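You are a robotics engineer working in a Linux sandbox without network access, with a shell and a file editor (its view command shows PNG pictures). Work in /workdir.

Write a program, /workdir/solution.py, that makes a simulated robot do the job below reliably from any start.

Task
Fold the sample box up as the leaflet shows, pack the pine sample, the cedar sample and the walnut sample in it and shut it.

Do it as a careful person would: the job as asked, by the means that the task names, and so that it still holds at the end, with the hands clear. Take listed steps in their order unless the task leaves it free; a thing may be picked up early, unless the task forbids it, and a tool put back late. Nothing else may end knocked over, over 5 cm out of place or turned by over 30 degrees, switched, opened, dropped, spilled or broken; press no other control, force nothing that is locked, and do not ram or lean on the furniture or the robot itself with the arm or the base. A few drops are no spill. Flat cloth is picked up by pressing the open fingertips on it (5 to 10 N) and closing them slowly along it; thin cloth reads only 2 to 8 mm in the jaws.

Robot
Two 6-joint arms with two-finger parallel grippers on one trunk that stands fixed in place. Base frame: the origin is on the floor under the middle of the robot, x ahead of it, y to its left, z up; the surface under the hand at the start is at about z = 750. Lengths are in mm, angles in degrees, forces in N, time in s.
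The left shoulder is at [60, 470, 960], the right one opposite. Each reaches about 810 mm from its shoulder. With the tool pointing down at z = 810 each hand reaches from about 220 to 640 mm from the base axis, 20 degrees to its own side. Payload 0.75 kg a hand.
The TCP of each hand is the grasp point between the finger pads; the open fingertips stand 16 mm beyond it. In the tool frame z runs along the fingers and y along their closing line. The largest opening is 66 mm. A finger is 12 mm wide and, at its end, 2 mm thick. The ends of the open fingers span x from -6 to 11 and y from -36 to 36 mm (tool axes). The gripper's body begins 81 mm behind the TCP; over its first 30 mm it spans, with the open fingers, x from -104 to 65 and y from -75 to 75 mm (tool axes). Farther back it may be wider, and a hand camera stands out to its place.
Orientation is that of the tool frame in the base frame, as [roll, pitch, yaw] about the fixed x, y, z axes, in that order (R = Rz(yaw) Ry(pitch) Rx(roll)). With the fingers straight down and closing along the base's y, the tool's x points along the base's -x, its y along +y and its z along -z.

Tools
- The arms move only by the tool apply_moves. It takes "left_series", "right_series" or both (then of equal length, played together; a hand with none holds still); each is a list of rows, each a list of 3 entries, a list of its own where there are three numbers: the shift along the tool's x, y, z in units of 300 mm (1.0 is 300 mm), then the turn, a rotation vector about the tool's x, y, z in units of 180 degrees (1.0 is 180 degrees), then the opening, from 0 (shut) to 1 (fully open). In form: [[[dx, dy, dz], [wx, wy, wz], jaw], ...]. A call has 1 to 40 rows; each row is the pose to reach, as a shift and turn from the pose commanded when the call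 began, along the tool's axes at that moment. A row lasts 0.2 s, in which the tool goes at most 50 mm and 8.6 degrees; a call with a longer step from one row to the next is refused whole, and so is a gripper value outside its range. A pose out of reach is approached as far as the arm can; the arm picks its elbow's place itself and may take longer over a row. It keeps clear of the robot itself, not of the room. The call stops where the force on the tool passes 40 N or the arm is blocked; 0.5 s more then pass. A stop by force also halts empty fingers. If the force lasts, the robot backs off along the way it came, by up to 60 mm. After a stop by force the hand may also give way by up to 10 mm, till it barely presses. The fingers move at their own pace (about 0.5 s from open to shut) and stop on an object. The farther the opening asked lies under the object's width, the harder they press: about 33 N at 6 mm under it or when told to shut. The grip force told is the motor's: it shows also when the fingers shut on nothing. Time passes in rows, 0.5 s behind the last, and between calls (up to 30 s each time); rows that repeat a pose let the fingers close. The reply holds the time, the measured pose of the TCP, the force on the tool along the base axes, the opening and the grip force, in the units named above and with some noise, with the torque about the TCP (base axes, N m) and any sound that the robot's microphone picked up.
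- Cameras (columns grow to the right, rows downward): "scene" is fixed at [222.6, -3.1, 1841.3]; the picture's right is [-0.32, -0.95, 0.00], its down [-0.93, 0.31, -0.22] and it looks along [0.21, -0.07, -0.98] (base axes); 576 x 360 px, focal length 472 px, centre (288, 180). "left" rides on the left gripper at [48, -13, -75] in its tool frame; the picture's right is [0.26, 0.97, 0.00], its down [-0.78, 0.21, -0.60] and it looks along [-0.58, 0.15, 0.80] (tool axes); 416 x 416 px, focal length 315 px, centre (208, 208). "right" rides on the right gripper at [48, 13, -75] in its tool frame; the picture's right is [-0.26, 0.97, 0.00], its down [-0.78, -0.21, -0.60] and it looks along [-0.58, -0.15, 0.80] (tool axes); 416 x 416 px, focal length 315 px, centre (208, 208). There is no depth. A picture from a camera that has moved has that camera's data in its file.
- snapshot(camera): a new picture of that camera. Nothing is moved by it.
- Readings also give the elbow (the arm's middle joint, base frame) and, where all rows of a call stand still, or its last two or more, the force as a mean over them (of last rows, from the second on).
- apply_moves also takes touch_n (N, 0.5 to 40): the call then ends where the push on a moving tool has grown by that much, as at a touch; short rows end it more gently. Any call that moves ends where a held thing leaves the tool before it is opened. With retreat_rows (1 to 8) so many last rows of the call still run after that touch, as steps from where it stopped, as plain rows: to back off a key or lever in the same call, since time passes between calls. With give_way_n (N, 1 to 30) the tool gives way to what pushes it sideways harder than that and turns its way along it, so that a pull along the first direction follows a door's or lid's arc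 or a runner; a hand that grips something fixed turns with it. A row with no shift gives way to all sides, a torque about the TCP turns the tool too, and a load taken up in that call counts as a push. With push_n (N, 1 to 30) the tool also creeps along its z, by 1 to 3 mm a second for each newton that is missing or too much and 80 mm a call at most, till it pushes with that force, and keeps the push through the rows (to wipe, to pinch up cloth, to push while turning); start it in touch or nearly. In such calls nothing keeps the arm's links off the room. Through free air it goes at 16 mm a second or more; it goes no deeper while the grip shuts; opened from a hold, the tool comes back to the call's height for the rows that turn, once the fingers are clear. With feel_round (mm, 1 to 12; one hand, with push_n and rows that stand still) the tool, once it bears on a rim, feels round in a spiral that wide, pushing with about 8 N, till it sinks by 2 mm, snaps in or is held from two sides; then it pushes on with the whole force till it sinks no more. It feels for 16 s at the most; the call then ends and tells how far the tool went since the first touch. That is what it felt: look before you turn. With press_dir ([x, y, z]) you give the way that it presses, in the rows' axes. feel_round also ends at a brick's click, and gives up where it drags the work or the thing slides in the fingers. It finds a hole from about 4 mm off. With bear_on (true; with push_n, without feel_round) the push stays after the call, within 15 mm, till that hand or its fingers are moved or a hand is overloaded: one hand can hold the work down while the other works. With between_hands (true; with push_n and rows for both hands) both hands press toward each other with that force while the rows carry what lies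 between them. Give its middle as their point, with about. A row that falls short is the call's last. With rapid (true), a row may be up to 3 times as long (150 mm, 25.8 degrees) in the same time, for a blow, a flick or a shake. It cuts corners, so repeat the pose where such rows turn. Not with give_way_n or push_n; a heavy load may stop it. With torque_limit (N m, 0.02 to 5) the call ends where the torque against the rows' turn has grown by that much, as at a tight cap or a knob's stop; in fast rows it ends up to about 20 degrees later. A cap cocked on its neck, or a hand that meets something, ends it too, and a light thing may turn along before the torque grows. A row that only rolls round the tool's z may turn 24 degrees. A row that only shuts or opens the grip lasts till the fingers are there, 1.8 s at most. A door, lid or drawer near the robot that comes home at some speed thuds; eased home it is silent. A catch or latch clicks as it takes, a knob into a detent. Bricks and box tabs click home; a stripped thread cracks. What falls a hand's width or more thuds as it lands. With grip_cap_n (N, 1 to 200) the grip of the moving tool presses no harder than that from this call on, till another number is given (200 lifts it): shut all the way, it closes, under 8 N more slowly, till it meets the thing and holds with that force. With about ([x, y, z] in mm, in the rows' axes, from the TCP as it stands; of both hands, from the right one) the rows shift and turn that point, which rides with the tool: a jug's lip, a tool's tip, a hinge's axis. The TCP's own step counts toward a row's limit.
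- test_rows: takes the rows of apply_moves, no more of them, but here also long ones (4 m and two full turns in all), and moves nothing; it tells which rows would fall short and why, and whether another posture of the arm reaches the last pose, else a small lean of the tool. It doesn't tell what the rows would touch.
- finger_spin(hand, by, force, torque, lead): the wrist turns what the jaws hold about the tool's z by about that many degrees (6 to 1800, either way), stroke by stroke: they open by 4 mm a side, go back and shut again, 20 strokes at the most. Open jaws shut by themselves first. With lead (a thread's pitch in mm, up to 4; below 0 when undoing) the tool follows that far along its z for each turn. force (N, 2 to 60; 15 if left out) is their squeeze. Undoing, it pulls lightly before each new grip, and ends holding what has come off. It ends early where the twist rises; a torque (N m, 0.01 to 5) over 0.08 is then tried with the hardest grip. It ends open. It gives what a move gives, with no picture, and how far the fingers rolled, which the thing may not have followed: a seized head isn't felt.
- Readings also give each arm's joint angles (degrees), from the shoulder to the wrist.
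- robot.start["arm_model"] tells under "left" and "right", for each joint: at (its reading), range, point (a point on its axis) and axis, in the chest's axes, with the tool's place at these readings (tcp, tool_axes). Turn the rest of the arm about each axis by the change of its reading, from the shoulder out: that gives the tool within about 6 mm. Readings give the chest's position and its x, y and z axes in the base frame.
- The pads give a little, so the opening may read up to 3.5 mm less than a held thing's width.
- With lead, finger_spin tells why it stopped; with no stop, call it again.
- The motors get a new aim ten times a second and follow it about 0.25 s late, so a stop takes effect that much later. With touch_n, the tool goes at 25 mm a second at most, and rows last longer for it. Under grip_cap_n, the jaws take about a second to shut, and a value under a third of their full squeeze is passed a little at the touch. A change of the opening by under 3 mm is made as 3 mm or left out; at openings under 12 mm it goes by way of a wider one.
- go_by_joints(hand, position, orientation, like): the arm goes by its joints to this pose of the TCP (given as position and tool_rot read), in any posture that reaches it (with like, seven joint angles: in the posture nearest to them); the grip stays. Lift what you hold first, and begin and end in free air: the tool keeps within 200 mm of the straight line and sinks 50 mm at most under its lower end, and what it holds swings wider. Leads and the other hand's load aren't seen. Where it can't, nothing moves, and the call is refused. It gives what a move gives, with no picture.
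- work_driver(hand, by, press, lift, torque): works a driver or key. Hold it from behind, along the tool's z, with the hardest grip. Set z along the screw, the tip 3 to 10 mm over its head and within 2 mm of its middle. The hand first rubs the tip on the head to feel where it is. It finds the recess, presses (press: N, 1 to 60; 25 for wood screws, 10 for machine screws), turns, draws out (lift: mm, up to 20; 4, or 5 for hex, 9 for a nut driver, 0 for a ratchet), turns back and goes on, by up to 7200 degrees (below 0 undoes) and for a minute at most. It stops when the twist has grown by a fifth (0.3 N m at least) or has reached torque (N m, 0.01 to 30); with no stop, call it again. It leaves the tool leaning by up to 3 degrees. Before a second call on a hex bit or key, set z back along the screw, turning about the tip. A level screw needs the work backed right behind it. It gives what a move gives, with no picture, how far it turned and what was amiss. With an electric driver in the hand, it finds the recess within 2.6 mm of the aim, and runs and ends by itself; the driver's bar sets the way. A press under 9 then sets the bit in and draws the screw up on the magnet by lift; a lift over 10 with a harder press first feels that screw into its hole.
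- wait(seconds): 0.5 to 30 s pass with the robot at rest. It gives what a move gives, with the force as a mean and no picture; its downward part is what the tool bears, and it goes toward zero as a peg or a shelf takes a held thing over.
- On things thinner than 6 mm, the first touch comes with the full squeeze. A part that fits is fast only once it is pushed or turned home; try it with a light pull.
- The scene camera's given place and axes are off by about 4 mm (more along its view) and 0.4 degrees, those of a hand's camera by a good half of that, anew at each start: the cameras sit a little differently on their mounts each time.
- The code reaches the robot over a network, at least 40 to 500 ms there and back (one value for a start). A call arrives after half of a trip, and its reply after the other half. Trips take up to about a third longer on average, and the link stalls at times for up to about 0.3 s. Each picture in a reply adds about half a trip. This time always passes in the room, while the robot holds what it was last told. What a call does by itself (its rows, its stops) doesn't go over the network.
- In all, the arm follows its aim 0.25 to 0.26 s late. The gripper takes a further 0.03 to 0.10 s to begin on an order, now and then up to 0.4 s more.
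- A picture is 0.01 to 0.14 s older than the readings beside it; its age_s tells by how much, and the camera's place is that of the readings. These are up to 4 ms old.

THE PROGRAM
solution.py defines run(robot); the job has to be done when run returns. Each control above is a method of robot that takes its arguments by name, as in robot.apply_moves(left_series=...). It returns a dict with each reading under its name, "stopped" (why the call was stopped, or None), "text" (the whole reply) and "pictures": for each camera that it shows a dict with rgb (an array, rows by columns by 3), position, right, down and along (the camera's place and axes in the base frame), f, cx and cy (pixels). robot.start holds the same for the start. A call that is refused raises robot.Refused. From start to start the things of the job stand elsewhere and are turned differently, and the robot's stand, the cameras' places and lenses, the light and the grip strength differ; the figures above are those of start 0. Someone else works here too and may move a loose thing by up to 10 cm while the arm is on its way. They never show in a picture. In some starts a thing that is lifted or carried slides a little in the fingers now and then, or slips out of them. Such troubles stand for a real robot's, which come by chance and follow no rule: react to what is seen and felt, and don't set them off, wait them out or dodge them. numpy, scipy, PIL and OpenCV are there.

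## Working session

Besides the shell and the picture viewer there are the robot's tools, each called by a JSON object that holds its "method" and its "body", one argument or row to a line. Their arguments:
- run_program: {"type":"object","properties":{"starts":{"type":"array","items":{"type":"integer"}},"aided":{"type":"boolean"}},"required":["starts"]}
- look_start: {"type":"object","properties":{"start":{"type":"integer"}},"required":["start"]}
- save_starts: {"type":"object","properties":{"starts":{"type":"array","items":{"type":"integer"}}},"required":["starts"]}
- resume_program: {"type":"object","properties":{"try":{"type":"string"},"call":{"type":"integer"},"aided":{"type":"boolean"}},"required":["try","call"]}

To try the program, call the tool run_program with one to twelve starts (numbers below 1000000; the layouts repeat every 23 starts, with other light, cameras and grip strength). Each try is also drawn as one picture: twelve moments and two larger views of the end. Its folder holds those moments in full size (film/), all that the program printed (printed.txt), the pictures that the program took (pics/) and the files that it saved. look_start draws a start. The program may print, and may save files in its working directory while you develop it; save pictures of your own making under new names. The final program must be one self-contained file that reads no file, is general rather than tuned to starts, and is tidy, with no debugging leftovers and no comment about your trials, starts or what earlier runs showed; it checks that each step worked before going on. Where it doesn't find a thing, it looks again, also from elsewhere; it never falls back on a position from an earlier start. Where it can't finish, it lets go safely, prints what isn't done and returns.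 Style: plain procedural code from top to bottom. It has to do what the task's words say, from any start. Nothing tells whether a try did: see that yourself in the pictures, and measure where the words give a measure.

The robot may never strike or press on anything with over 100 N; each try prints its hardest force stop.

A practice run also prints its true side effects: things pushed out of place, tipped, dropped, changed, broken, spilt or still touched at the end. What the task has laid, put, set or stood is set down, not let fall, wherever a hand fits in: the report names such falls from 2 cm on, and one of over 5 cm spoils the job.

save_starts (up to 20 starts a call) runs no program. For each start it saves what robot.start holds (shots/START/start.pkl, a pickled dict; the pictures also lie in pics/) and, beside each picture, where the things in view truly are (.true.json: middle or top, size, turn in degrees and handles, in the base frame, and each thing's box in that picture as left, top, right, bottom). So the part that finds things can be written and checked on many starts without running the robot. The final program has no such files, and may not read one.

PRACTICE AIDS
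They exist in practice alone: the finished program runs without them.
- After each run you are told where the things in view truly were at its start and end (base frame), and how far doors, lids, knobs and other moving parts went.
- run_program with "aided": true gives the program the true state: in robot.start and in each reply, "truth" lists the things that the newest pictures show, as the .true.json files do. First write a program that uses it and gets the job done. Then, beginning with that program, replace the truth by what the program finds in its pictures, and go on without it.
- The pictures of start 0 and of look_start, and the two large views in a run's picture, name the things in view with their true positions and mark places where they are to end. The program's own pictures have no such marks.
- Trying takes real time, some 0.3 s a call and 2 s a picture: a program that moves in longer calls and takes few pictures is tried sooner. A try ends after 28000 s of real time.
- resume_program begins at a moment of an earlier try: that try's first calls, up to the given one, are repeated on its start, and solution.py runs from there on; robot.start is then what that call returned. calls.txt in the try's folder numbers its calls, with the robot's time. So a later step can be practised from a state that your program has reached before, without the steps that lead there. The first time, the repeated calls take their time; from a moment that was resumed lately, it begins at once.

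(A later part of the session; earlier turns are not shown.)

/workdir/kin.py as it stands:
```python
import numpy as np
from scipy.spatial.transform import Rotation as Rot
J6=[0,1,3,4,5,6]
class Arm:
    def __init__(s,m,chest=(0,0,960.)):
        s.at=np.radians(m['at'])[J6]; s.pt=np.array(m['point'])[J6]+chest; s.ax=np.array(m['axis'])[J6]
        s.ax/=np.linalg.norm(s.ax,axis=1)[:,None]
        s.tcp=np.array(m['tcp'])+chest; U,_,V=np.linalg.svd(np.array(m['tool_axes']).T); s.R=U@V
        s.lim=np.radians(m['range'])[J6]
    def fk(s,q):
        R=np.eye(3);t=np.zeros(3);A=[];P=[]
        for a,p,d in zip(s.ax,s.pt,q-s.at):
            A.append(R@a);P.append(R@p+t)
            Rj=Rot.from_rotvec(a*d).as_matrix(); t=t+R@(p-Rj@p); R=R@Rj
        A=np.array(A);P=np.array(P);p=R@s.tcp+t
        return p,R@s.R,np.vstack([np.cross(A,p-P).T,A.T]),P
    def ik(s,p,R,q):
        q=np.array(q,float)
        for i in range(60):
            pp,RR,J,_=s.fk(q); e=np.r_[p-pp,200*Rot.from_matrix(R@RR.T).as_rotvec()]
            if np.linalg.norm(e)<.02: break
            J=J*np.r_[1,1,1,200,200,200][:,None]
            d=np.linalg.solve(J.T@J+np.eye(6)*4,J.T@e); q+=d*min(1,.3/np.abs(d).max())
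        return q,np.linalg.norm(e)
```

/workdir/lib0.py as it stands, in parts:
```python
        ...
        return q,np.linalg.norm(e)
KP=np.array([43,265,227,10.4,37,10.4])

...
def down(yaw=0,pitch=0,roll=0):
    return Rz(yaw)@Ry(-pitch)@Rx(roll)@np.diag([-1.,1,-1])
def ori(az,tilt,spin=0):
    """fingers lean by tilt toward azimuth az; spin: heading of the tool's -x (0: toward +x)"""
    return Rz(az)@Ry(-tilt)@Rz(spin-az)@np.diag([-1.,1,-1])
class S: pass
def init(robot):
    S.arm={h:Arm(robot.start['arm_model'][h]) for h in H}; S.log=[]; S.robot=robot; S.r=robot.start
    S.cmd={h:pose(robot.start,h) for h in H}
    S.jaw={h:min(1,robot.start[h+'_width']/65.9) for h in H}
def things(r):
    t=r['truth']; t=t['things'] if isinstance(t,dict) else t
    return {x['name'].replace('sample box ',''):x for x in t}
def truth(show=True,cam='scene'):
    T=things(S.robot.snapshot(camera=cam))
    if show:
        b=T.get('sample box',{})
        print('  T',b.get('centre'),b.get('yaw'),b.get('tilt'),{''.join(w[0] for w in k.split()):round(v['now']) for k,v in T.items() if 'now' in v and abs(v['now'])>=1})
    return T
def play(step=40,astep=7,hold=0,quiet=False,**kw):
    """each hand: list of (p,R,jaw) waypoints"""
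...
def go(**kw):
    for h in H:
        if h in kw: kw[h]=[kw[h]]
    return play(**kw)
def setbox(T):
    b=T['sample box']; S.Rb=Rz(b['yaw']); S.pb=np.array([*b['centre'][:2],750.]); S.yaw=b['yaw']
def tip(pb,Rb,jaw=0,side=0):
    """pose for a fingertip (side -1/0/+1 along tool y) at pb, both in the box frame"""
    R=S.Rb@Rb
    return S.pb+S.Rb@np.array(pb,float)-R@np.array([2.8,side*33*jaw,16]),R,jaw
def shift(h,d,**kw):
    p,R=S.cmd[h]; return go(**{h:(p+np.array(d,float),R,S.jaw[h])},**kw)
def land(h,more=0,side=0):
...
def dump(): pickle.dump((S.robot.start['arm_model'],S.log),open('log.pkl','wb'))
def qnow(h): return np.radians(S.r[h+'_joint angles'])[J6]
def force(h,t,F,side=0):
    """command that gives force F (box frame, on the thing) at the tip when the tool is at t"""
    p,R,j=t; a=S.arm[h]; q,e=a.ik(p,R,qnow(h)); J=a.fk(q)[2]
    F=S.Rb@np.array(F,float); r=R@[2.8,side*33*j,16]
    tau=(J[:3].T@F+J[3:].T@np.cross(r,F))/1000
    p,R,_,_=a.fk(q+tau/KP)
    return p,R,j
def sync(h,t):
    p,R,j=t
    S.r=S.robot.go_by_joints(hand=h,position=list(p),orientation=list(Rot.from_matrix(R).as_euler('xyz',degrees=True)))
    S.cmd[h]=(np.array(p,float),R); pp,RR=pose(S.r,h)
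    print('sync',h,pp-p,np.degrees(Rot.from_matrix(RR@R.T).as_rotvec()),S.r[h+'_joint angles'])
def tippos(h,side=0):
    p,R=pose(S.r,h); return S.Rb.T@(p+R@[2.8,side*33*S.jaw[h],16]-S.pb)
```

{"method": "run_program", "body": {
  "starts": [0],
  "aided": true
}}

```text
start 0: the program crashed; ended at 23 s after 15 calls; force stops 1, the hardest at 40 N; side effects: sample box is still touched; picture: runs/015_start0/film.png
truly, at the start (base frame, mm): sample box middle [456.0, 33.0, 751.0], turned -10.0 degrees; pine sample middle [325.0, -287.0, 763.0], turned -91.0 degrees; sample box inside top [456.0, 35.0, 753.0], turned -10.0 degrees; cedar sample middle [509.0, -255.0, 763.0], turned -90.0 degrees; walnut sample middle [571.0, -342.0, 763.0], turned -80.0 degrees; sample box left side middle [346.0, 53.0, 751.0], turned to 0.0 degrees (shut 90.0, open 0.0); sample box left back ear middle [367.0, 168.0, 751.0], turned to 0.0 degrees (shut 90.0, open 0.0); sample box left front ear middle [325.0, -62.0, 751.0], turned to -0.0 degrees (shut 90.0, open 0.0); sample box inner wall middle [425.0, -139.0, 751.0], turned to 0.0 degrees (shut 90.0, open 0.0); sample box wall top middle [430.0, -111.0, 751.0], turned to -0.0 degrees (shut 90.0, open 0.0); sample box back wall middle [477.0, 149.0, 751.0], turned to -0.0 degrees (shut 90.0, open 0.0); sample box front wall middle [435.0, -82.0, 751.0], turned to -0.0 degrees (shut 90.0, open 0.0); sample box right front ear middle [545.0, -103.0, 751.0], turned to -0.0 degrees (shut 90.0, open 0.0); sample box right side middle [566.0, 13.0, 751.0], turned to 0.0 degrees (shut 90.0, open 0.0); sample box left lid wing middle [398.0, 280.0, 751.0], turned to 0.0 degrees (shut 90.0, open 0.0); sample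 box right back ear middle [587.0, 128.0, 751.0], turned to 0.0 degrees (shut 90.0, open 0.0)
truly, at the end (base frame, mm): sample box middle [462.0, 32.0, 751.0], turned -11.0 degrees; pine sample middle [325.0, -287.0, 763.0], turned -91.0 degrees; sample box inside top [462.0, 34.0, 753.0], turned -11.0 degrees; cedar sample middle [509.0, -255.0, 763.0], turned -90.0 degrees; walnut sample middle [571.0, -342.0, 763.0], turned -80.0 degrees; sample box left side middle [352.0, 54.0, 752.0], turned to 0.0 degrees (shut 90.0, open 0.0); sample box right side middle [572.0, 10.0, 752.0], turned to 0.1 degrees (shut 90.0, open 0.0); sample box left back ear middle [375.0, 168.0, 752.0], turned to 0.4 degrees (shut 90.0, open 0.0); sample box front wall middle [439.0, -83.0, 752.0], turned to 0.2 degrees (shut 90.0, open 0.0); sample box back wall middle [485.0, 147.0, 752.0], turned to 0.1 degrees (shut 90.0, open 0.0); sample box right front ear middle [549.0, -105.0, 752.0], turned to 0.2 degrees (shut 90.0, open 0.0); sample box left front ear middle [329.0, -62.0, 752.0], turned to 0.2 degrees (shut 90.0, open 0.0); sample box wall top middle [434.0, -112.0, 752.0], turned to -0.0 degrees (shut 90.0, open 0.0); sample box right back ear middle [595.0, 125.0, 752.0], turned to 0.1 degrees (shut 90.0, open 0.0); sample box inner wall middle [428.0, -139.0, 752.0], turned to -0.0 degrees (shut 90.0, open 0.0); sample box left lid wing middle [407.0, 280.0, 752.0], turned to 0.0 degrees (shut 90.0, open 0.0)
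truly, parts that move: sample box left side turns from 90 (shut) to 0 (open) degrees: 0 at the start, 0 to 0 on the way, 0 at the end; sample box left back ear turns from 90 (shut) to 0 (open) degrees: 0 at the start, 0 to 0.4 on the way, 0.4 at the end; sample box left front ear turns from 90 (shut) to 0 (open) degrees: -0 at the start, -0 to 0.2 on the way, 0.2 at the end; sample box inner wall turns from 90 (shut) to 0 (open) degrees: 0 at the start, 0 to 0 on the way, -0 at the end; sample box wall top turns from 90 (shut) to 0 (open) degrees: -0 at the start, -0 to -0 on the way, -0 at the end; sample box back wall turns from 90 (shut) to 0 (open) degrees: -0 at the start, -0 to 0.1 on the way, 0.1 at the end; sample box front wall turns from 90 (shut) to 0 (open) degrees: -0 at the start, -0 to 0.2 on the way, 0.2 at the end; sample box right front ear turns from 90 (shut) to 0 (open) degrees: -0 at the start, -0 to 0.2 on the way, 0.2 at the end
sync left [-1.8 -0.6 -9.1] [1.  1.3 0.4] [52.0, 0.5, 0.0, 115.0, -16.4, 52.2, 5.8]
sync right [ -4.6  -6.3 -14.5] [-1.4  1.7 -0.1] [45.3, 48.1, 0.0, 65.2, 14.5, 35.8, -23.8]
  T [456.0, 33.0, 751.0] -10.0 0 {}
left landed tip [-167.9    5.5   -1.8] e [-1.7  5.4 -1.9] F [-3.4, 5.9, 9.3]
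l 16 p [309.5  53.7 782.8] err [-14.6  -1.9  -1.3] rot [ 0.9  0.3 -1.3] F [-12.  10.  13.] w 65.6
[-159.9   -1.4   -1.8]
l 18 p [320.1  55.  783.1] err [-17.3  -5.2  -5. ] rot [ 0.5  0.6 -1.7] F [-9.  8.  8.] w 65.9
[-149.1    1.8   -1.7]
l 23 p [325.1  54.6 783.3] err [-46.  -10.8 -22.4] rot [ 0.8  3.9 -2.3] F [ 2. -6. -2.] w 65.9 stopped in row 3 (right hand): the force on the tool passed its limit at 40 N (the readings are from after the stop); the commanded pose is now the measured one
Traceback (most recent call last):
  File "solution.py", line 141, in run
    go(left=force('left',T(arc(a,51)),[n,0,up],sd),step=3,quiet=True);print(tippos('left',sd),S.r['left_force'],S.r['right_force']);t=truth()
    ~~^^^^^^^^^^^^^^^^^^^^^^^^^^^^^^^^^^^^^^^^^^^^^^^^^^^^^^^^^^^^^^^
  File "solution.py", line 89, in go
    return play(**kw)
  File "solution.py", line 84, in play
    if S.r['stopped']: dump(); raise RuntimeError(S.r['stopped'])
                               ^^^^^^^^^^^^^^^^^^^^^^^^^^^^^^^^^^
RuntimeError: stopped in row 3 (right hand): the force on the tool passed its limit at 40 N (the readings are from after the stop); the commanded pose is now the measured one
```

```bash
cd /workdir; cat > tmp/kfit.py <<'E'
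import sys;sys.path.insert(0,'.')
from kin import *
import pickle,glob
np.set_printoptions(suppress=True,precision=2,linewidth=200)
D=[]
for run in ('011','012','013','014','015'):
    m,log=pickle.load(open(glob.glob(f'runs/{run}_start0/**/log.pkl',recursive=True)[0],'rb'))
    for i,(hh,(p,R),r,st) in enumerate(log):
        if st or (run=='011' and i>11): break
        a=Arm(m[hh]); q=np.radians(r['joint angles'])[J6]
        Rm=Rot.from_euler('xyz',r['tool_rot'],degrees=True).as_matrix()
        qm,_=a.ik(np.array(r['position']),Rm,q); qc,e=a.ik(p,R,q)
        J=a.fk(qm)[2]*np.r_[.001,.001,.001,1,1,1][:,None]
        D.append((hh,J,qm-qc,np.array(r['force']),np.array(r['ft_torque'])))
for hand in ('left','right'):
  for nm in ('full','pinv3','first3'):
    A=[];b=[]
    for hh,J,dq,F,T in D:
        if hh!=hand: continue
        M={'full':np.linalg.inv(J.T)[:3],'pinv3':np.linalg.pinv(J[:3].T),'first3':np.c_[np.linalg.inv(J[:3,:3].T),np.zeros((3,3))]}[nm]
        A.append(np.c_[M*dq,np.eye(3)]);b.append(F)
    A=np.vstack(A);b=np.concatenate(b);x=np.linalg.lstsq(A,b,rcond=None)[0]
    print(hand,nm,len(b)//3,x,np.std(A@x-b).round(2))
for hh,J,dq,F,T in D:
    if np.linalg.norm(F)>17: print(hh[0],np.degrees(dq),F,T,J.T@np.r_[F,T])
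E
python3 tmp/kfit.py
```

```text
left full 59 [ 87.29 174.99 178.57   3.54 126.74   4.73  -0.46  -1.95   7.56] 2.06
left pinv3 59 [     81.3      178.09     217.72     173.7      195.46 -147226.55       1.34      -0.68       5.62] 1.33
left first3 59 [ 86.86 167.65 228.07   0.     0.     0.     1.65  -1.57   4.83] 1.88
right full 15 [ 57.77 144.14  88.23 -13.47 -50.74   8.42  -0.35  -0.47   7.39] 1.5
right pinv3 15 [     78.12     221.73     178.89       9.64     106.28 -330158.58       0.47       0.49       6.49] 1.35
right first3 15 [ 78.18 189.79 188.77  -0.     0.     0.    -0.41  -0.04   8.2 ] 1.91
r [ 0.13 -4.15 -2.06  1.12 -2.67  1.87] [-3.5 -2.6 30.9] [ 0.84  0.42 -0.32] [  0.23 -19.47 -10.33   1.64  -2.57   0.7 ]
l [ 0.06 -0.64  0.92  0.54  0.53 -0.96] [-7.6 12.3 17.9] [ 0.39  0.58 -0.19] [ 0.31 -5.19  1.7   0.37  2.14 -0.34]
l [ 0.24 -1.09  1.01  0.7   1.07 -1.33] [-10.2  16.9  25.9] [ 0.57  0.83 -0.25] [ 0.31 -7.69  2.06  0.42  3.1  -0.49]
l [ 0.37 -1.54  1.13  0.62  1.4  -1.18] [-12.2  20.3  31. ] [ 0.69  0.91 -0.31] [ 0.37 -9.21  2.48  0.46  3.78 -0.6 ]
r [ 0.02 -2.99 -1.5   1.25 -1.85  0.93] [-1.9 -0.9 25.1] [ 0.49  0.48 -0.24] [  0.28 -15.9   -8.66   1.36  -2.1    0.57]
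l [ 2.04 -0.77  1.12  0.23  0.65  0.06] [-16.4  14.7  24.2] [0.64 0.57 0.2 ] [ 2.97 -7.2   2.09  0.87  2.35 -0.23]
r [-2.3  -3.06 -1.65  0.47 -2.32  0.89] [ 3.2 -3.1 26.3] [ 0.48  0.16 -0.22] [ -3.1  -17.26  -9.93   0.74  -3.04   0.39]
r [-0.05 -2.85 -1.85  1.48 -1.34  0.78] [-2.2 -1.8 26.7] [ 0.44  0.8  -0.01] [  0.27 -16.51  -8.71   1.42  -1.78   0.51]
l [ 2.06 -0.72  1.06  0.62  1.01 -0.37] [-15.1  15.3  20.6] [0.41 0.5  0.21] [ 2.25 -5.7   2.82  1.14  2.27 -0.08]
l [ 4.89  0.03  1.04  2.11 -1.03 -0.25] [-20.9   7.1  10.3] [0.03 0.86 0.26] [ 6.56 -2.31  2.67  1.75 -0.83  0.27]
r [-3.87 -3.07 -1.88 -0.16 -2.42  1.17] [ 6.3 -4.3 23.4] [ 0.43  0.01 -0.17] [ -5.06 -15.69  -9.34   0.27  -3.18   0.26]
l [ 4.92  1.41  0.96  2.02 -1.11 -0.33] [-17.3   2.7  -1.4] [ 0.06  0.67 -0.13] [ 6.59  2.26  3.5   1.62 -2.13 -0.05]
l [ 4.8   2.42  0.73  1.92 -1.    0.1 ] [-14.6  -4.3  -8.5] [-0.06  0.57 -0.07] [ 7.22  4.15  2.25  1.43 -3.36  0.06]
l [ 4.61  2.38  0.79  1.9  -0.95  0.08] [-14.6  -4.4  -8.2] [ 0.    0.61 -0.08] [ 7.25  4.07  2.27  1.47 -3.3   0.01]
r [ 0.08 -3.02 -1.51  1.51 -1.82  0.82] [-3.8 -1.5 24.2] [ 0.62  0.29 -0.39] [  0.77 -15.33  -8.07   1.48  -1.91   0.64]
l [ 5.08 -0.18  1.94  2.24 -0.5  -0.33] [-27.6  16.8  15.9] [0.37 1.05 0.33] [ 6.48 -2.46  6.12  2.74  0.42  0.08]
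r [-4.28 -3.32 -1.47 -0.08 -2.75  0.76] [ 3.8 -9.6 25.3] [ 0.59  0.04 -0.26] [ -6.33 -16.12  -8.52   0.22  -2.65   0.4 ]
r [ 0.   -2.63 -0.96  1.   -1.73  0.98] [-6.9 -6.6 23.8] [ 0.62  0.24 -0.15] [  0.3  -13.9   -6.06   1.07  -0.99   0.42]
r [ 0.   -2.63 -0.96  1.   -1.73  0.98] [-6.9 -6.6 23.8] [ 0.62  0.24 -0.15] [  0.3  -13.9   -6.06   1.07  -0.99   0.42]
l [ 1.81 -0.31  0.75  0.94  0.35 -0.68] [-11.9  10.1  13.3] [0.29 0.3  0.19] [ 2.24 -3.57  2.1   0.89  1.3  -0.03]
l [ 4.38  0.44  0.88  1.89 -1.01 -0.13] [-17.6   3.2   5.4] [0.13 0.54 0.38] [ 6.1  -0.83  2.08  1.47 -1.12  0.24]
r [-2.49 -2.52 -1.57  0.14 -1.7   0.97] [ 5.6 -0.8 21.3] [ 0.26  0.35 -0.2 ] [ -3.24 -14.36  -8.85   0.64  -2.82   0.41]
```

```bash
cd /workdir
sed -i 's/KP=np.array(\[43,265,227,10.4,37,10.4\])/KP=np.array([82,250,220,30,70,21])/' lib0.py
cat > body.py <<'E'
def run(robot):
    init(robot); setbox(things(robot.start))
    Rl=ori(-60,25,-90)
    sync('left',tip([-112,0,80],Rl,0)); sync('right',([350,-200,900],S.Rb@ori(90,30,0),1))
    go(left=tip([-112,0,12],Rl,0),quiet=True); z=land('left')
    go(left=force('left',tip(tippos('left'),Rl,0),[0,0,-12]),step=5);setbox(truth())
    done=False
    for N in (3,5,8):
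      for tilt in (15,35,52):
        Rr=ori(90,tilt,0); sd=1 if (Rr@[0,1,0])[2]<0 else -1
        T=lambda p:tip(p,Rr,1,sd)
        go(right=T([-108,-165,30]),step=15,quiet=True); go(right=T([-108,-165,15]),step=15,quiet=True)
        z=land('right',0,sd)
        go(right=force('right',T([-108,-146,z]),[0,2,0],sd),step=2,quiet=True);p=tippos('right',sd)
        go(right=force('right',T(p),[0,N+2,0],sd),step=2,quiet=True);p2=tippos('right',sd);F=S.r['right_force']
        go(right=force('right',T(p2+[0,0,20]),[0,N+2,3],sd),step=1.5,quiet=True);print(N,tilt,p,p2,tippos('right',sd),F,S.r['right_force']);t=truth()
        if t['left front ear']['now']>8: done=True;break
        setbox(t)
      if done:break
    y0=p2[1]+58
    def arc(a,r): return [-108,y0-r*np.cos(np.radians(a)),z+r*np.sin(np.radians(a))]
    play(right=[force('right',T(arc(a,58)),[0,N,3],sd) for a in (30,40,50)],step=3,quiet=True);truth()
    for b in (60,90,110,130,150):
        play(right=[T(arc(a,42)) for a in range(50,b+1,10)],step=8,quiet=True);print(b,S.r['right_force']);truth();robot.snapshot(camera='right')
        play(right=[T(arc(a,42)) for a in range(b,9,-10)],step=10,quiet=True);truth()
    robot.wait(seconds=20);truth()
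    dump()
E
cat lib0.py body.py > solution.py
```

```text
(no output)
```

{"method": "run_program", "body": {
  "starts": [0],
  "aided": true
}}

```text
start 0: the program crashed; ended at 109 s after 79 calls; force stops 1, the hardest at 40 N; side effects: sample box left side is still touched; sample box left front ear is still touched; picture: runs/016_start0/film.png
truly, at the start (base frame, mm): sample box middle [456.0, 33.0, 751.0], turned -10.0 degrees; pine sample middle [325.0, -287.0, 763.0], turned -91.0 degrees; sample box inside top [456.0, 35.0, 753.0], turned -10.0 degrees; cedar sample middle [509.0, -255.0, 763.0], turned -90.0 degrees; walnut sample middle [571.0, -342.0, 763.0], turned -80.0 degrees; sample box left side middle [346.0, 53.0, 751.0], turned to 0.0 degrees (shut 90.0, open 0.0); sample box left back ear middle [367.0, 168.0, 751.0], turned to 0.0 degrees (shut 90.0, open 0.0); sample box left front ear middle [325.0, -62.0, 751.0], turned to -0.0 degrees (shut 90.0, open 0.0); sample box inner wall middle [425.0, -139.0, 751.0], turned to 0.0 degrees (shut 90.0, open 0.0); sample box wall top middle [430.0, -111.0, 751.0], turned to -0.0 degrees (shut 90.0, open 0.0); sample box back wall middle [477.0, 149.0, 751.0], turned to -0.0 degrees (shut 90.0, open 0.0); sample box front wall middle [435.0, -82.0, 751.0], turned to -0.0 degrees (shut 90.0, open 0.0); sample box right front ear middle [545.0, -103.0, 751.0], turned to -0.0 degrees (shut 90.0, open 0.0); sample box right side middle [566.0, 13.0, 751.0], turned to 0.0 degrees (shut 90.0, open 0.0); sample box left lid wing middle [398.0, 280.0, 751.0], turned to 0.0 degrees (shut 90.0, open 0.0); sample box right back ear middle [587.0, 128.0, 751.0], turned to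 0.0 degrees (shut 90.0, open 0.0)
truly, at the end (base frame, mm): sample box middle [468.0, 50.0, 751.0], turned -8.0 degrees; pine sample middle [325.0, -287.0, 763.0], turned -91.0 degrees; sample box inside top [468.0, 52.0, 753.0], turned -8.0 degrees; cedar sample middle [509.0, -255.0, 763.0], turned -90.0 degrees; walnut sample middle [571.0, -342.0, 763.0], turned -80.0 degrees; sample box left side middle [357.0, 65.0, 751.0], turned to -0.0 degrees (shut 90.0, open 0.0); sample box left front ear middle [341.0, -49.0, 764.0], turned to 24.5 degrees (shut 90.0, open 0.0); sample box left back ear middle [372.0, 181.0, 752.0], turned to 0.2 degrees (shut 90.0, open 0.0); sample box front wall middle [452.0, -66.0, 752.0], turned to 0.1 degrees (shut 90.0, open 0.0); sample box wall top middle [448.0, -95.0, 752.0], turned to -0.0 degrees (shut 90.0, open 0.0); sample box inner wall middle [445.0, -123.0, 752.0], turned to -0.0 degrees (shut 90.0, open 0.0); sample box back wall middle [483.0, 166.0, 751.0], turned to 0.0 degrees (shut 90.0, open 0.0); sample box left lid wing middle [398.0, 294.0, 752.0], turned to 0.0 degrees (shut 90.0, open 0.0); sample box right front ear middle [563.0, -81.0, 752.0], turned to 0.0 degrees (shut 90.0, open 0.0); sample box right side middle [579.0, 35.0, 751.0], turned to -0.0 degrees (shut 90.0, open 0.0); sample box lid middle [498.0, 277.0, 752.0], turned to -0.0 degrees (shut 90.0, open 0.0)
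truly, parts that move: sample box left side turns from 90 (shut) to 0 (open) degrees: 0 at the start, -0.1 to 0 on the way, -0 at the end; sample box left back ear turns from 90 (shut) to 0 (open) degrees: 0 at the start, 0 to 0.2 on the way, 0.2 at the end; sample box left front ear turns from 90 (shut) to 0 (open) degrees: -0 at the start, -0 to 34.5 on the way, 24.5 at the end; sample box inner wall turns from 90 (shut) to 0 (open) degrees: 0 at the start, 0 to 0 on the way, -0 at the end; sample box wall top turns from 90 (shut) to 0 (open) degrees: -0 at the start, -0 to -0 on the way, -0 at the end; sample box back wall turns from 90 (shut) to 0 (open) degrees: -0 at the start, -0 to -0 on the way, 0 at the end; sample box front wall turns from 90 (shut) to 0 (open) degrees: -0 at the start, -0 to 0.1 on the way, 0.1 at the end; sample box right front ear turns from 90 (shut) to 0 (open) degrees: -0 at the start, -0 to -0 on the way, 0 at the end
06.1 -150.8    5.7] [-111.9 -152.8   16.1] [0.0, -2.6, 5.4] [0.7, -0.6, -6.2]
  T [457.0, 33.0, 751.0] -10.0 0 {}
right landed tip [-110.1 -166.7   10.8] e [-2.1 -1.4  1.7] F [-4.2, -8.5, 18.2]
3 52 [-104.1 -153.3   10.9] [-103.9 -152.5   11.1] [-108.  -149.2   26.5] [0.1, -3.7, 5.9] [4.2, 2.4, -5.7]
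  T [457.0, 33.0, 751.0] -10.0 0 {}
right landed tip [-109.3 -170.8    2.5] e [-2.  -5.2 -1. ] F [-3.8, -6.2, 13.2]
5 15 [-105.6 -158.7    2.7] [-105.5 -155.3    2.4] [-112.1 -152.9   11.7] [3.9, -1.2, 8.1] [0.1, -1.8, -6.9]
  T [457.0, 33.0, 751.0] -10.0 0 {}
right landed tip [-111.2 -166.1    5.8] e [-3.1 -0.5 -0.2] F [-5.0, -5.8, 14.3]
5 35 [-106.2 -153.7    5.5] [-111.4 -147.3    6.6] [-118.3 -147.1   18.1] [-0.2, 0.0, 4.3] [0.9, 0.1, -4.4]
  T [457.0, 33.0, 751.0] -10.0 0 {}
right landed tip [-110.5 -167.    10.9] e [-2.6 -1.5  1.8] F [-4.9, -7.6, 18.8]
5 52 [-103.8 -153.8   11.1] [-108.7 -150.7   11.5] [-113.8 -145.9   28. ] [-3.4, -3.8, 2.8] [3.4, 1.0, -6.3]
  T [456.0, 33.0, 751.0] -10.0 0 {}
right landed tip [-109.8 -172.2    2.6] e [-2.7 -6.5 -0.9] F [-5.5, -8.9, 14.7]
8 15 [-105.9 -158.5    2.8] [-106.1 -154.1    2.6] [-109.9 -153.3   11.6] [3.7, -2.2, 8.4] [0.7, -4.7, -5.7]
  T [456.0, 33.0, 751.0] -10.0 0 {'lfe': 9}
  T [457.0, 34.0, 752.0] -10.0 0 {'lfe': 34}
60 [-12.5, -25.8, 7.0]
  T [460.0, 39.0, 752.0] -9.0 0 {'lfe': 21}
  T [460.0, 40.0, 751.0] -9.0 0 {}
r 109 p [347.9 -55.2 799.1] err [  7.4 -39.1 -19.5] rot [-5.2  2.3 -1.4] F [3. 4. 1.] w 65.9 stopped in row 8 (right hand): the force on the tool passed its limit at 40 N (the readings are from after the stop); the commanded pose is now the measured one
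Traceback (most recent call last):
  File "solution.py", line 146, in run
    play(right=[T(arc(a,42)) for a in range(50,b+1,10)],step=8,quiet=True);print(b,S.r['right_force']);truth();robot.snapshot(camera='right')
    ~~~~^^^^^^^^^^^^^^^^^^^^^^^^^^^^^^^^^^^^^^^^^^^^^^^^^^^^^^^^^^^^^^^^^^
  File "solution.py", line 84, in play
    if S.r['stopped']: dump(); raise RuntimeError(S.r['stopped'])
                               ^^^^^^^^^^^^^^^^^^^^^^^^^^^^^^^^^^
RuntimeError: stopped in row 8 (right hand): the force on the tool passed its limit at 40 N (the readings are from after the stop); the commanded pose is now the measured one
```

```bash
cd /workdir
cat > body.py <<'E'
def run(robot):
    init(robot); setbox(things(robot.start))
    rng=np.random.default_rng(1)
    park={'left':([250,450,1000],down(0,0),1),'right':([250,-450,1000],down(0,0),1)}
    for h in H: sync(h,park[h])
    D=[]
    for h,sg in (('left',1),('right',-1)):
        n=0
        while n<36:
            p=np.array([rng.uniform(300,520),sg*rng.uniform(-60,260) if sg>0 else rng.uniform(-200,60),rng.uniform(860,960)])
            R=ori(rng.uniform(-180,180),rng.uniform(0,45),rng.uniform(-120,120)-sg*45)
            cam=p+R@[48,-13*sg,-75]; al=R@[-.58,.15*sg,.8]
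            if al[2]>-.6: continue
            hit=S.Rb.T@(cam+al*(750-cam[2])/al[2]-S.pb)
            if abs(hit[0])>70 or not -120<hit[1]<260: continue
            q,e=S.arm[h].ik(p,R,qnow(h)); P=S.arm[h].fk(q)[3]; qd=np.degrees(q)
            if e>.1 or qd[2]<35 or abs(qd[3])>100 or not 15<qd[4]<110 or abs(qd[5])>160 or (p+R@[-104,0,-100])[0]>600: continue
            n+=1
            go(**{h:(p,R,1)},quiet=True); pic=robot.snapshot(camera=h)['pictures'][h]
            D.append((h,S.cmd[h],{k[len(h)+1:]:v for k,v in S.r.items() if k.startswith(h)},pic))
            for k in range(2): shift(h,rng.normal(0,8,3),quiet=True)
        sync(h,park[h])
    pickle.dump(D,open('pics.pkl','wb')); dump()
E
cat lib0.py body.py > solution.py
```

```text
(no output)
```

{"method": "run_program", "body": {
  "starts": [8,1],
  "aided": true
}}

```text
start 8: the program ran to its end; ended at 312 s after 292 calls; force stops 0; side effects: none; picture: runs/017_start8/film.png
truly, at the start (base frame, mm): sample box middle [452.0, 20.0, 751.0], turned 0.0 degrees; pine sample middle [316.0, -282.0, 763.0], turned -103.0 degrees; sample box inside top [452.0, 22.0, 753.0], turned 0.0 degrees; cedar sample middle [440.0, -281.0, 763.0], turned -108.0 degrees; walnut sample middle [534.0, -278.0, 763.0], turned -90.0 degrees; sample box left side middle [340.0, 21.0, 751.0], turned to 0.0 degrees (shut 90.0, open 0.0); sample box left back ear middle [340.0, 137.0, 751.0], turned to 0.0 degrees (shut 90.0, open 0.0); sample box back wall middle [452.0, 137.0, 751.0], turned to -0.0 degrees (shut 90.0, open 0.0); sample box left front ear middle [339.0, -97.0, 751.0], turned to -0.0 degrees (shut 90.0, open 0.0); sample box front wall middle [451.0, -97.0, 751.0], turned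 to -0.0 degrees (shut 90.0, open 0.0); sample box left lid wing middle [351.0, 253.0, 751.0], turned to 0.0 degrees (shut 90.0, open 0.0); sample box lid middle [453.0, 249.0, 751.0], turned to 0.0 degrees (shut 90.0, open 0.0); sample box wall top middle [451.0, -126.0, 751.0], turned to -0.0 degrees (shut 90.0, open 0.0); sample box right side middle [564.0, 19.0, 751.0], turned to 0.0 degrees (shut 90.0, open 0.0); sample box right back ear middle [564.0, 136.0, 751.0], turned to 0.0 degrees (shut 90.0, open 0.0); sample box inner wall middle [451.0, -154.0, 751.0], turned to 0.0 degrees (shut 90.0, open 0.0)
truly, at the end (base frame, mm): sample box middle [452.0, 20.0, 751.0], turned 0.0 degrees; pine sample middle [316.0, -282.0, 763.0], turned -103.0 degrees; sample box inside top [452.0, 22.0, 753.0], turned 0.0 degrees; cedar sample middle [440.0, -281.0, 763.0], turned -108.0 degrees; walnut sample middle [534.0, -278.0, 763.0], turned -90.0 degrees; sample box left lid wing middle [351.0, 253.0, 751.0], turned to 0.0 degrees (shut 90.0, open 0.0); sample box lid flap middle [454.0, 357.0, 751.0], turned to 0.0 degrees (shut 90.0, open 0.0); sample box lid middle [453.0, 249.0, 751.0], turned to 0.0 degrees (shut 90.0, open 0.0); sample box left back ear middle [340.0, 137.0, 751.0], turned to 0.0 degrees (shut 90.0, open 0.0); sample box inner wall middle [451.0, -154.0, 751.0], turned to 0.0 degrees (shut 90.0, open 0.0); sample box left front ear middle [339.0, -97.0, 751.0], turned to -0.0 degrees (shut 90.0, open 0.0); sample box right lid wing middle [555.0, 252.0, 751.0], turned to 0.0 degrees (shut 90.0, open 0.0); sample box back wall middle [452.0, 137.0, 751.0], turned to -0.0 degrees (shut 90.0, open 0.0); sample box wall top middle [451.0, -126.0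, 751.0], turned to -0.0 degrees (shut 90.0, open 0.0)
truly, parts that move: sample box left side turns from 90 (shut) to 0 (open) degrees: 0 at the start, 0 to 0 on the way, 0 at the end; sample box left back ear turns from 90 (shut) to 0 (open) degrees: 0 at the start, 0 to 0 on the way, 0 at the end; sample box back wall turns from 90 (shut) to 0 (open) degrees: -0 at the start, -0 to -0 on the way, -0 at the end; sample box left front ear turns from 90 (shut) to 0 (open) degrees: -0 at the start, -0 to -0 on the way, -0 at the end; sample box front wall turns from 90 (shut) to 0 (open) degrees: -0 at the start, -0 to -0 on the way, -0 at the end; sample box left lid wing turns from 90 (shut) to 0 (open) degrees: 0 at the start, 0 to 0 on the way, 0 at the end; sample box lid turns from 90 (shut) to 0 (open) degrees: 0 at the start, 0 to 0 on the way, 0 at the end; sample box wall top turns from 90 (shut) to 0 (open) degrees: -0 at the start, -0 to -0 on the way, -0 at the end
sync left [ 0.2 -1.2 -2.1] [ 0.   0.8 -0.2] [6.2, -30.6, 0.0, 130.4, 0.1, 81.1, 5.9]
sync right [ 0.1  0.7 -1.9] [-0.2  0.8  0. ] [6.2, -30.6, 0.0, 130.3, -0.1, 81.1, 6.2]
sync left [ 0.8 -0.9 -1.8] [ 0.4  0.6 -0.8] [6.6, -30.6, 0.0, 130.3, -0.3, 81.0, 5.8]
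sync right [ 0.4  1.5 -2.2] [0.1 0.6 0.1] [6.3, -30.6, 0.0, 130.4, 0.2, 80.9, 6.0]

start 1: the program ran to its end; ended at 338 s after 292 calls; force stops 0; side effects: none; picture: runs/017_start1/film.png
truly, at the start (base frame, mm): sample box middle [441.0, 37.0, 751.0], turned -10.0 degrees; pine sample middle [374.0, -253.0, 763.0], turned -72.0 degrees; sample box inside top [442.0, 39.0, 753.0], turned -10.0 degrees; cedar sample middle [467.0, -335.0, 763.0], turned -108.0 degrees; walnut sample middle [547.0, -300.0, 763.0], turned -84.0 degrees; sample box left side middle [331.0, 56.0, 751.0], turned to 0.0 degrees (shut 90.0, open 0.0); sample box left front ear middle [311.0, -60.0, 751.0], turned to -0.0 degrees (shut 90.0, open 0.0); sample box left back ear middle [351.0, 171.0, 751.0], turned to 0.0 degrees (shut 90.0, open 0.0); sample box front wall middle [421.0, -79.0, 751.0], turned to -0.0 degrees (shut 90.0, open 0.0); sample box back wall middle [462.0, 153.0, 751.0], turned to -0.0 degrees (shut 90.0, open 0.0); sample box wall top middle [416.0, -107.0, 751.0], turned to -0.0 degrees (shut 90.0, open 0.0); sample box inner wall middle [411.0, -135.0, 751.0], turned to 0.0 degrees (shut 90.0, open 0.0); sample box right side middle [552.0, 18.0, 751.0], turned to 0.0 degrees (shut 90.0, open 0.0); sample box right front ear middle [532.0, -98.0, 751.0], turned to -0.0 degrees (shut 90.0, open 0.0); sample box right back ear middle [572.0, 133.0, 751.0], turned to 0.0 degrees (shut 90.0, open 0.0); sample box left lid wing middle [381.0, 284.0, 751.0], turned to 0.0 degrees (shut 90.0, open 0.0)
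truly, at the end (base frame, mm): sample box middle [441.0, 37.0, 751.0], turned -10.0 degrees; pine sample middle [374.0, -253.0, 763.0], turned -72.0 degrees; cedar sample middle [467.0, -335.0, 763.0], turned -108.0 degrees; walnut sample middle [547.0, -300.0, 763.0], turned -84.0 degrees; desktop computer plug middle [288.0, -710.0, 825.0], turned 90.0 degrees; sample box left lid wing middle [381.0, 284.0, 751.0], turned to 0.0 degrees (shut 90.0, open 0.0); sample box lid flap middle [499.0, 369.0, 751.0], turned to 0.0 degrees (shut 90.0, open 0.0); sample box left back ear middle [351.0, 171.0, 751.0], turned to 0.0 degrees (shut 90.0, open 0.0); sample box lid middle [481.0, 263.0, 751.0], turned to 0.0 degrees (shut 90.0, open 0.0); sample box inner wall middle [411.0, -135.0, 751.0], turned to 0.0 degrees (shut 90.0, open 0.0); sample box back wall middle [462.0, 153.0, 751.0], turned to -0.0 degrees (shut 90.0, open 0.0)
truly, parts that move: sample box left side turns from 90 (shut) to 0 (open) degrees: 0 at the start, 0 to 0 on the way, 0 at the end; sample box left front ear turns from 90 (shut) to 0 (open) degrees: -0 at the start, -0 to -0 on the way, -0 at the end; sample box left back ear turns from 90 (shut) to 0 (open) degrees: 0 at the start, 0 to 0 on the way, 0 at the end; sample box front wall turns from 90 (shut) to 0 (open) degrees: -0 at the start, -0 to -0 on the way, -0 at the end; sample box back wall turns from 90 (shut) to 0 (open) degrees: -0 at the start, -0 to -0 on the way, -0 at the end; sample box wall top turns from 90 (shut) to 0 (open) degrees: -0 at the start, -0 to -0 on the way, -0 at the end; sample box inner wall turns from 90 (shut) to 0 (open) degrees: 0 at the start, 0 to 0 on the way, 0 at the end; sample box right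 side turns from 90 (shut) to 0 (open) degrees: 0 at the start, 0 to 0 on the way, 0 at the end
sync left [ 0.1 -1.  -1.4] [ 0.2  0.7 -0.1] [6.4, -30.7, 0.0, 130.3, -0.1, 81.2, 6.3]
sync right [ 0.2  0.9 -2.2] [-0.1  0.8  0.1] [6.3, -30.5, 0.0, 130.4, 0.0, 81.1, 6.2]
sync left [ 0.6 -0.4 -2. ] [ 0.2  0.4 -0. ] [6.2, -30.8, 0.0, 130.5, -0.1, 80.7, 6.2]
sync right [ 0.   1.3 -2.5] [-0.1  0.8 -0.1] [6.5, -30.6, 0.0, 130.5, 0.0, 81.0, 6.6]
```

```bash
ls /workdir/runs/01[78]*
```

```text
/workdir/runs/017_start1:
calls.txt
film
film.png
log.pkl
pics
pics.pkl
printed.txt
solution.py

/workdir/runs/017_start8:
calls.txt
film
film.png
log.pkl
pics
pics.pkl
printed.txt
solution.py
```

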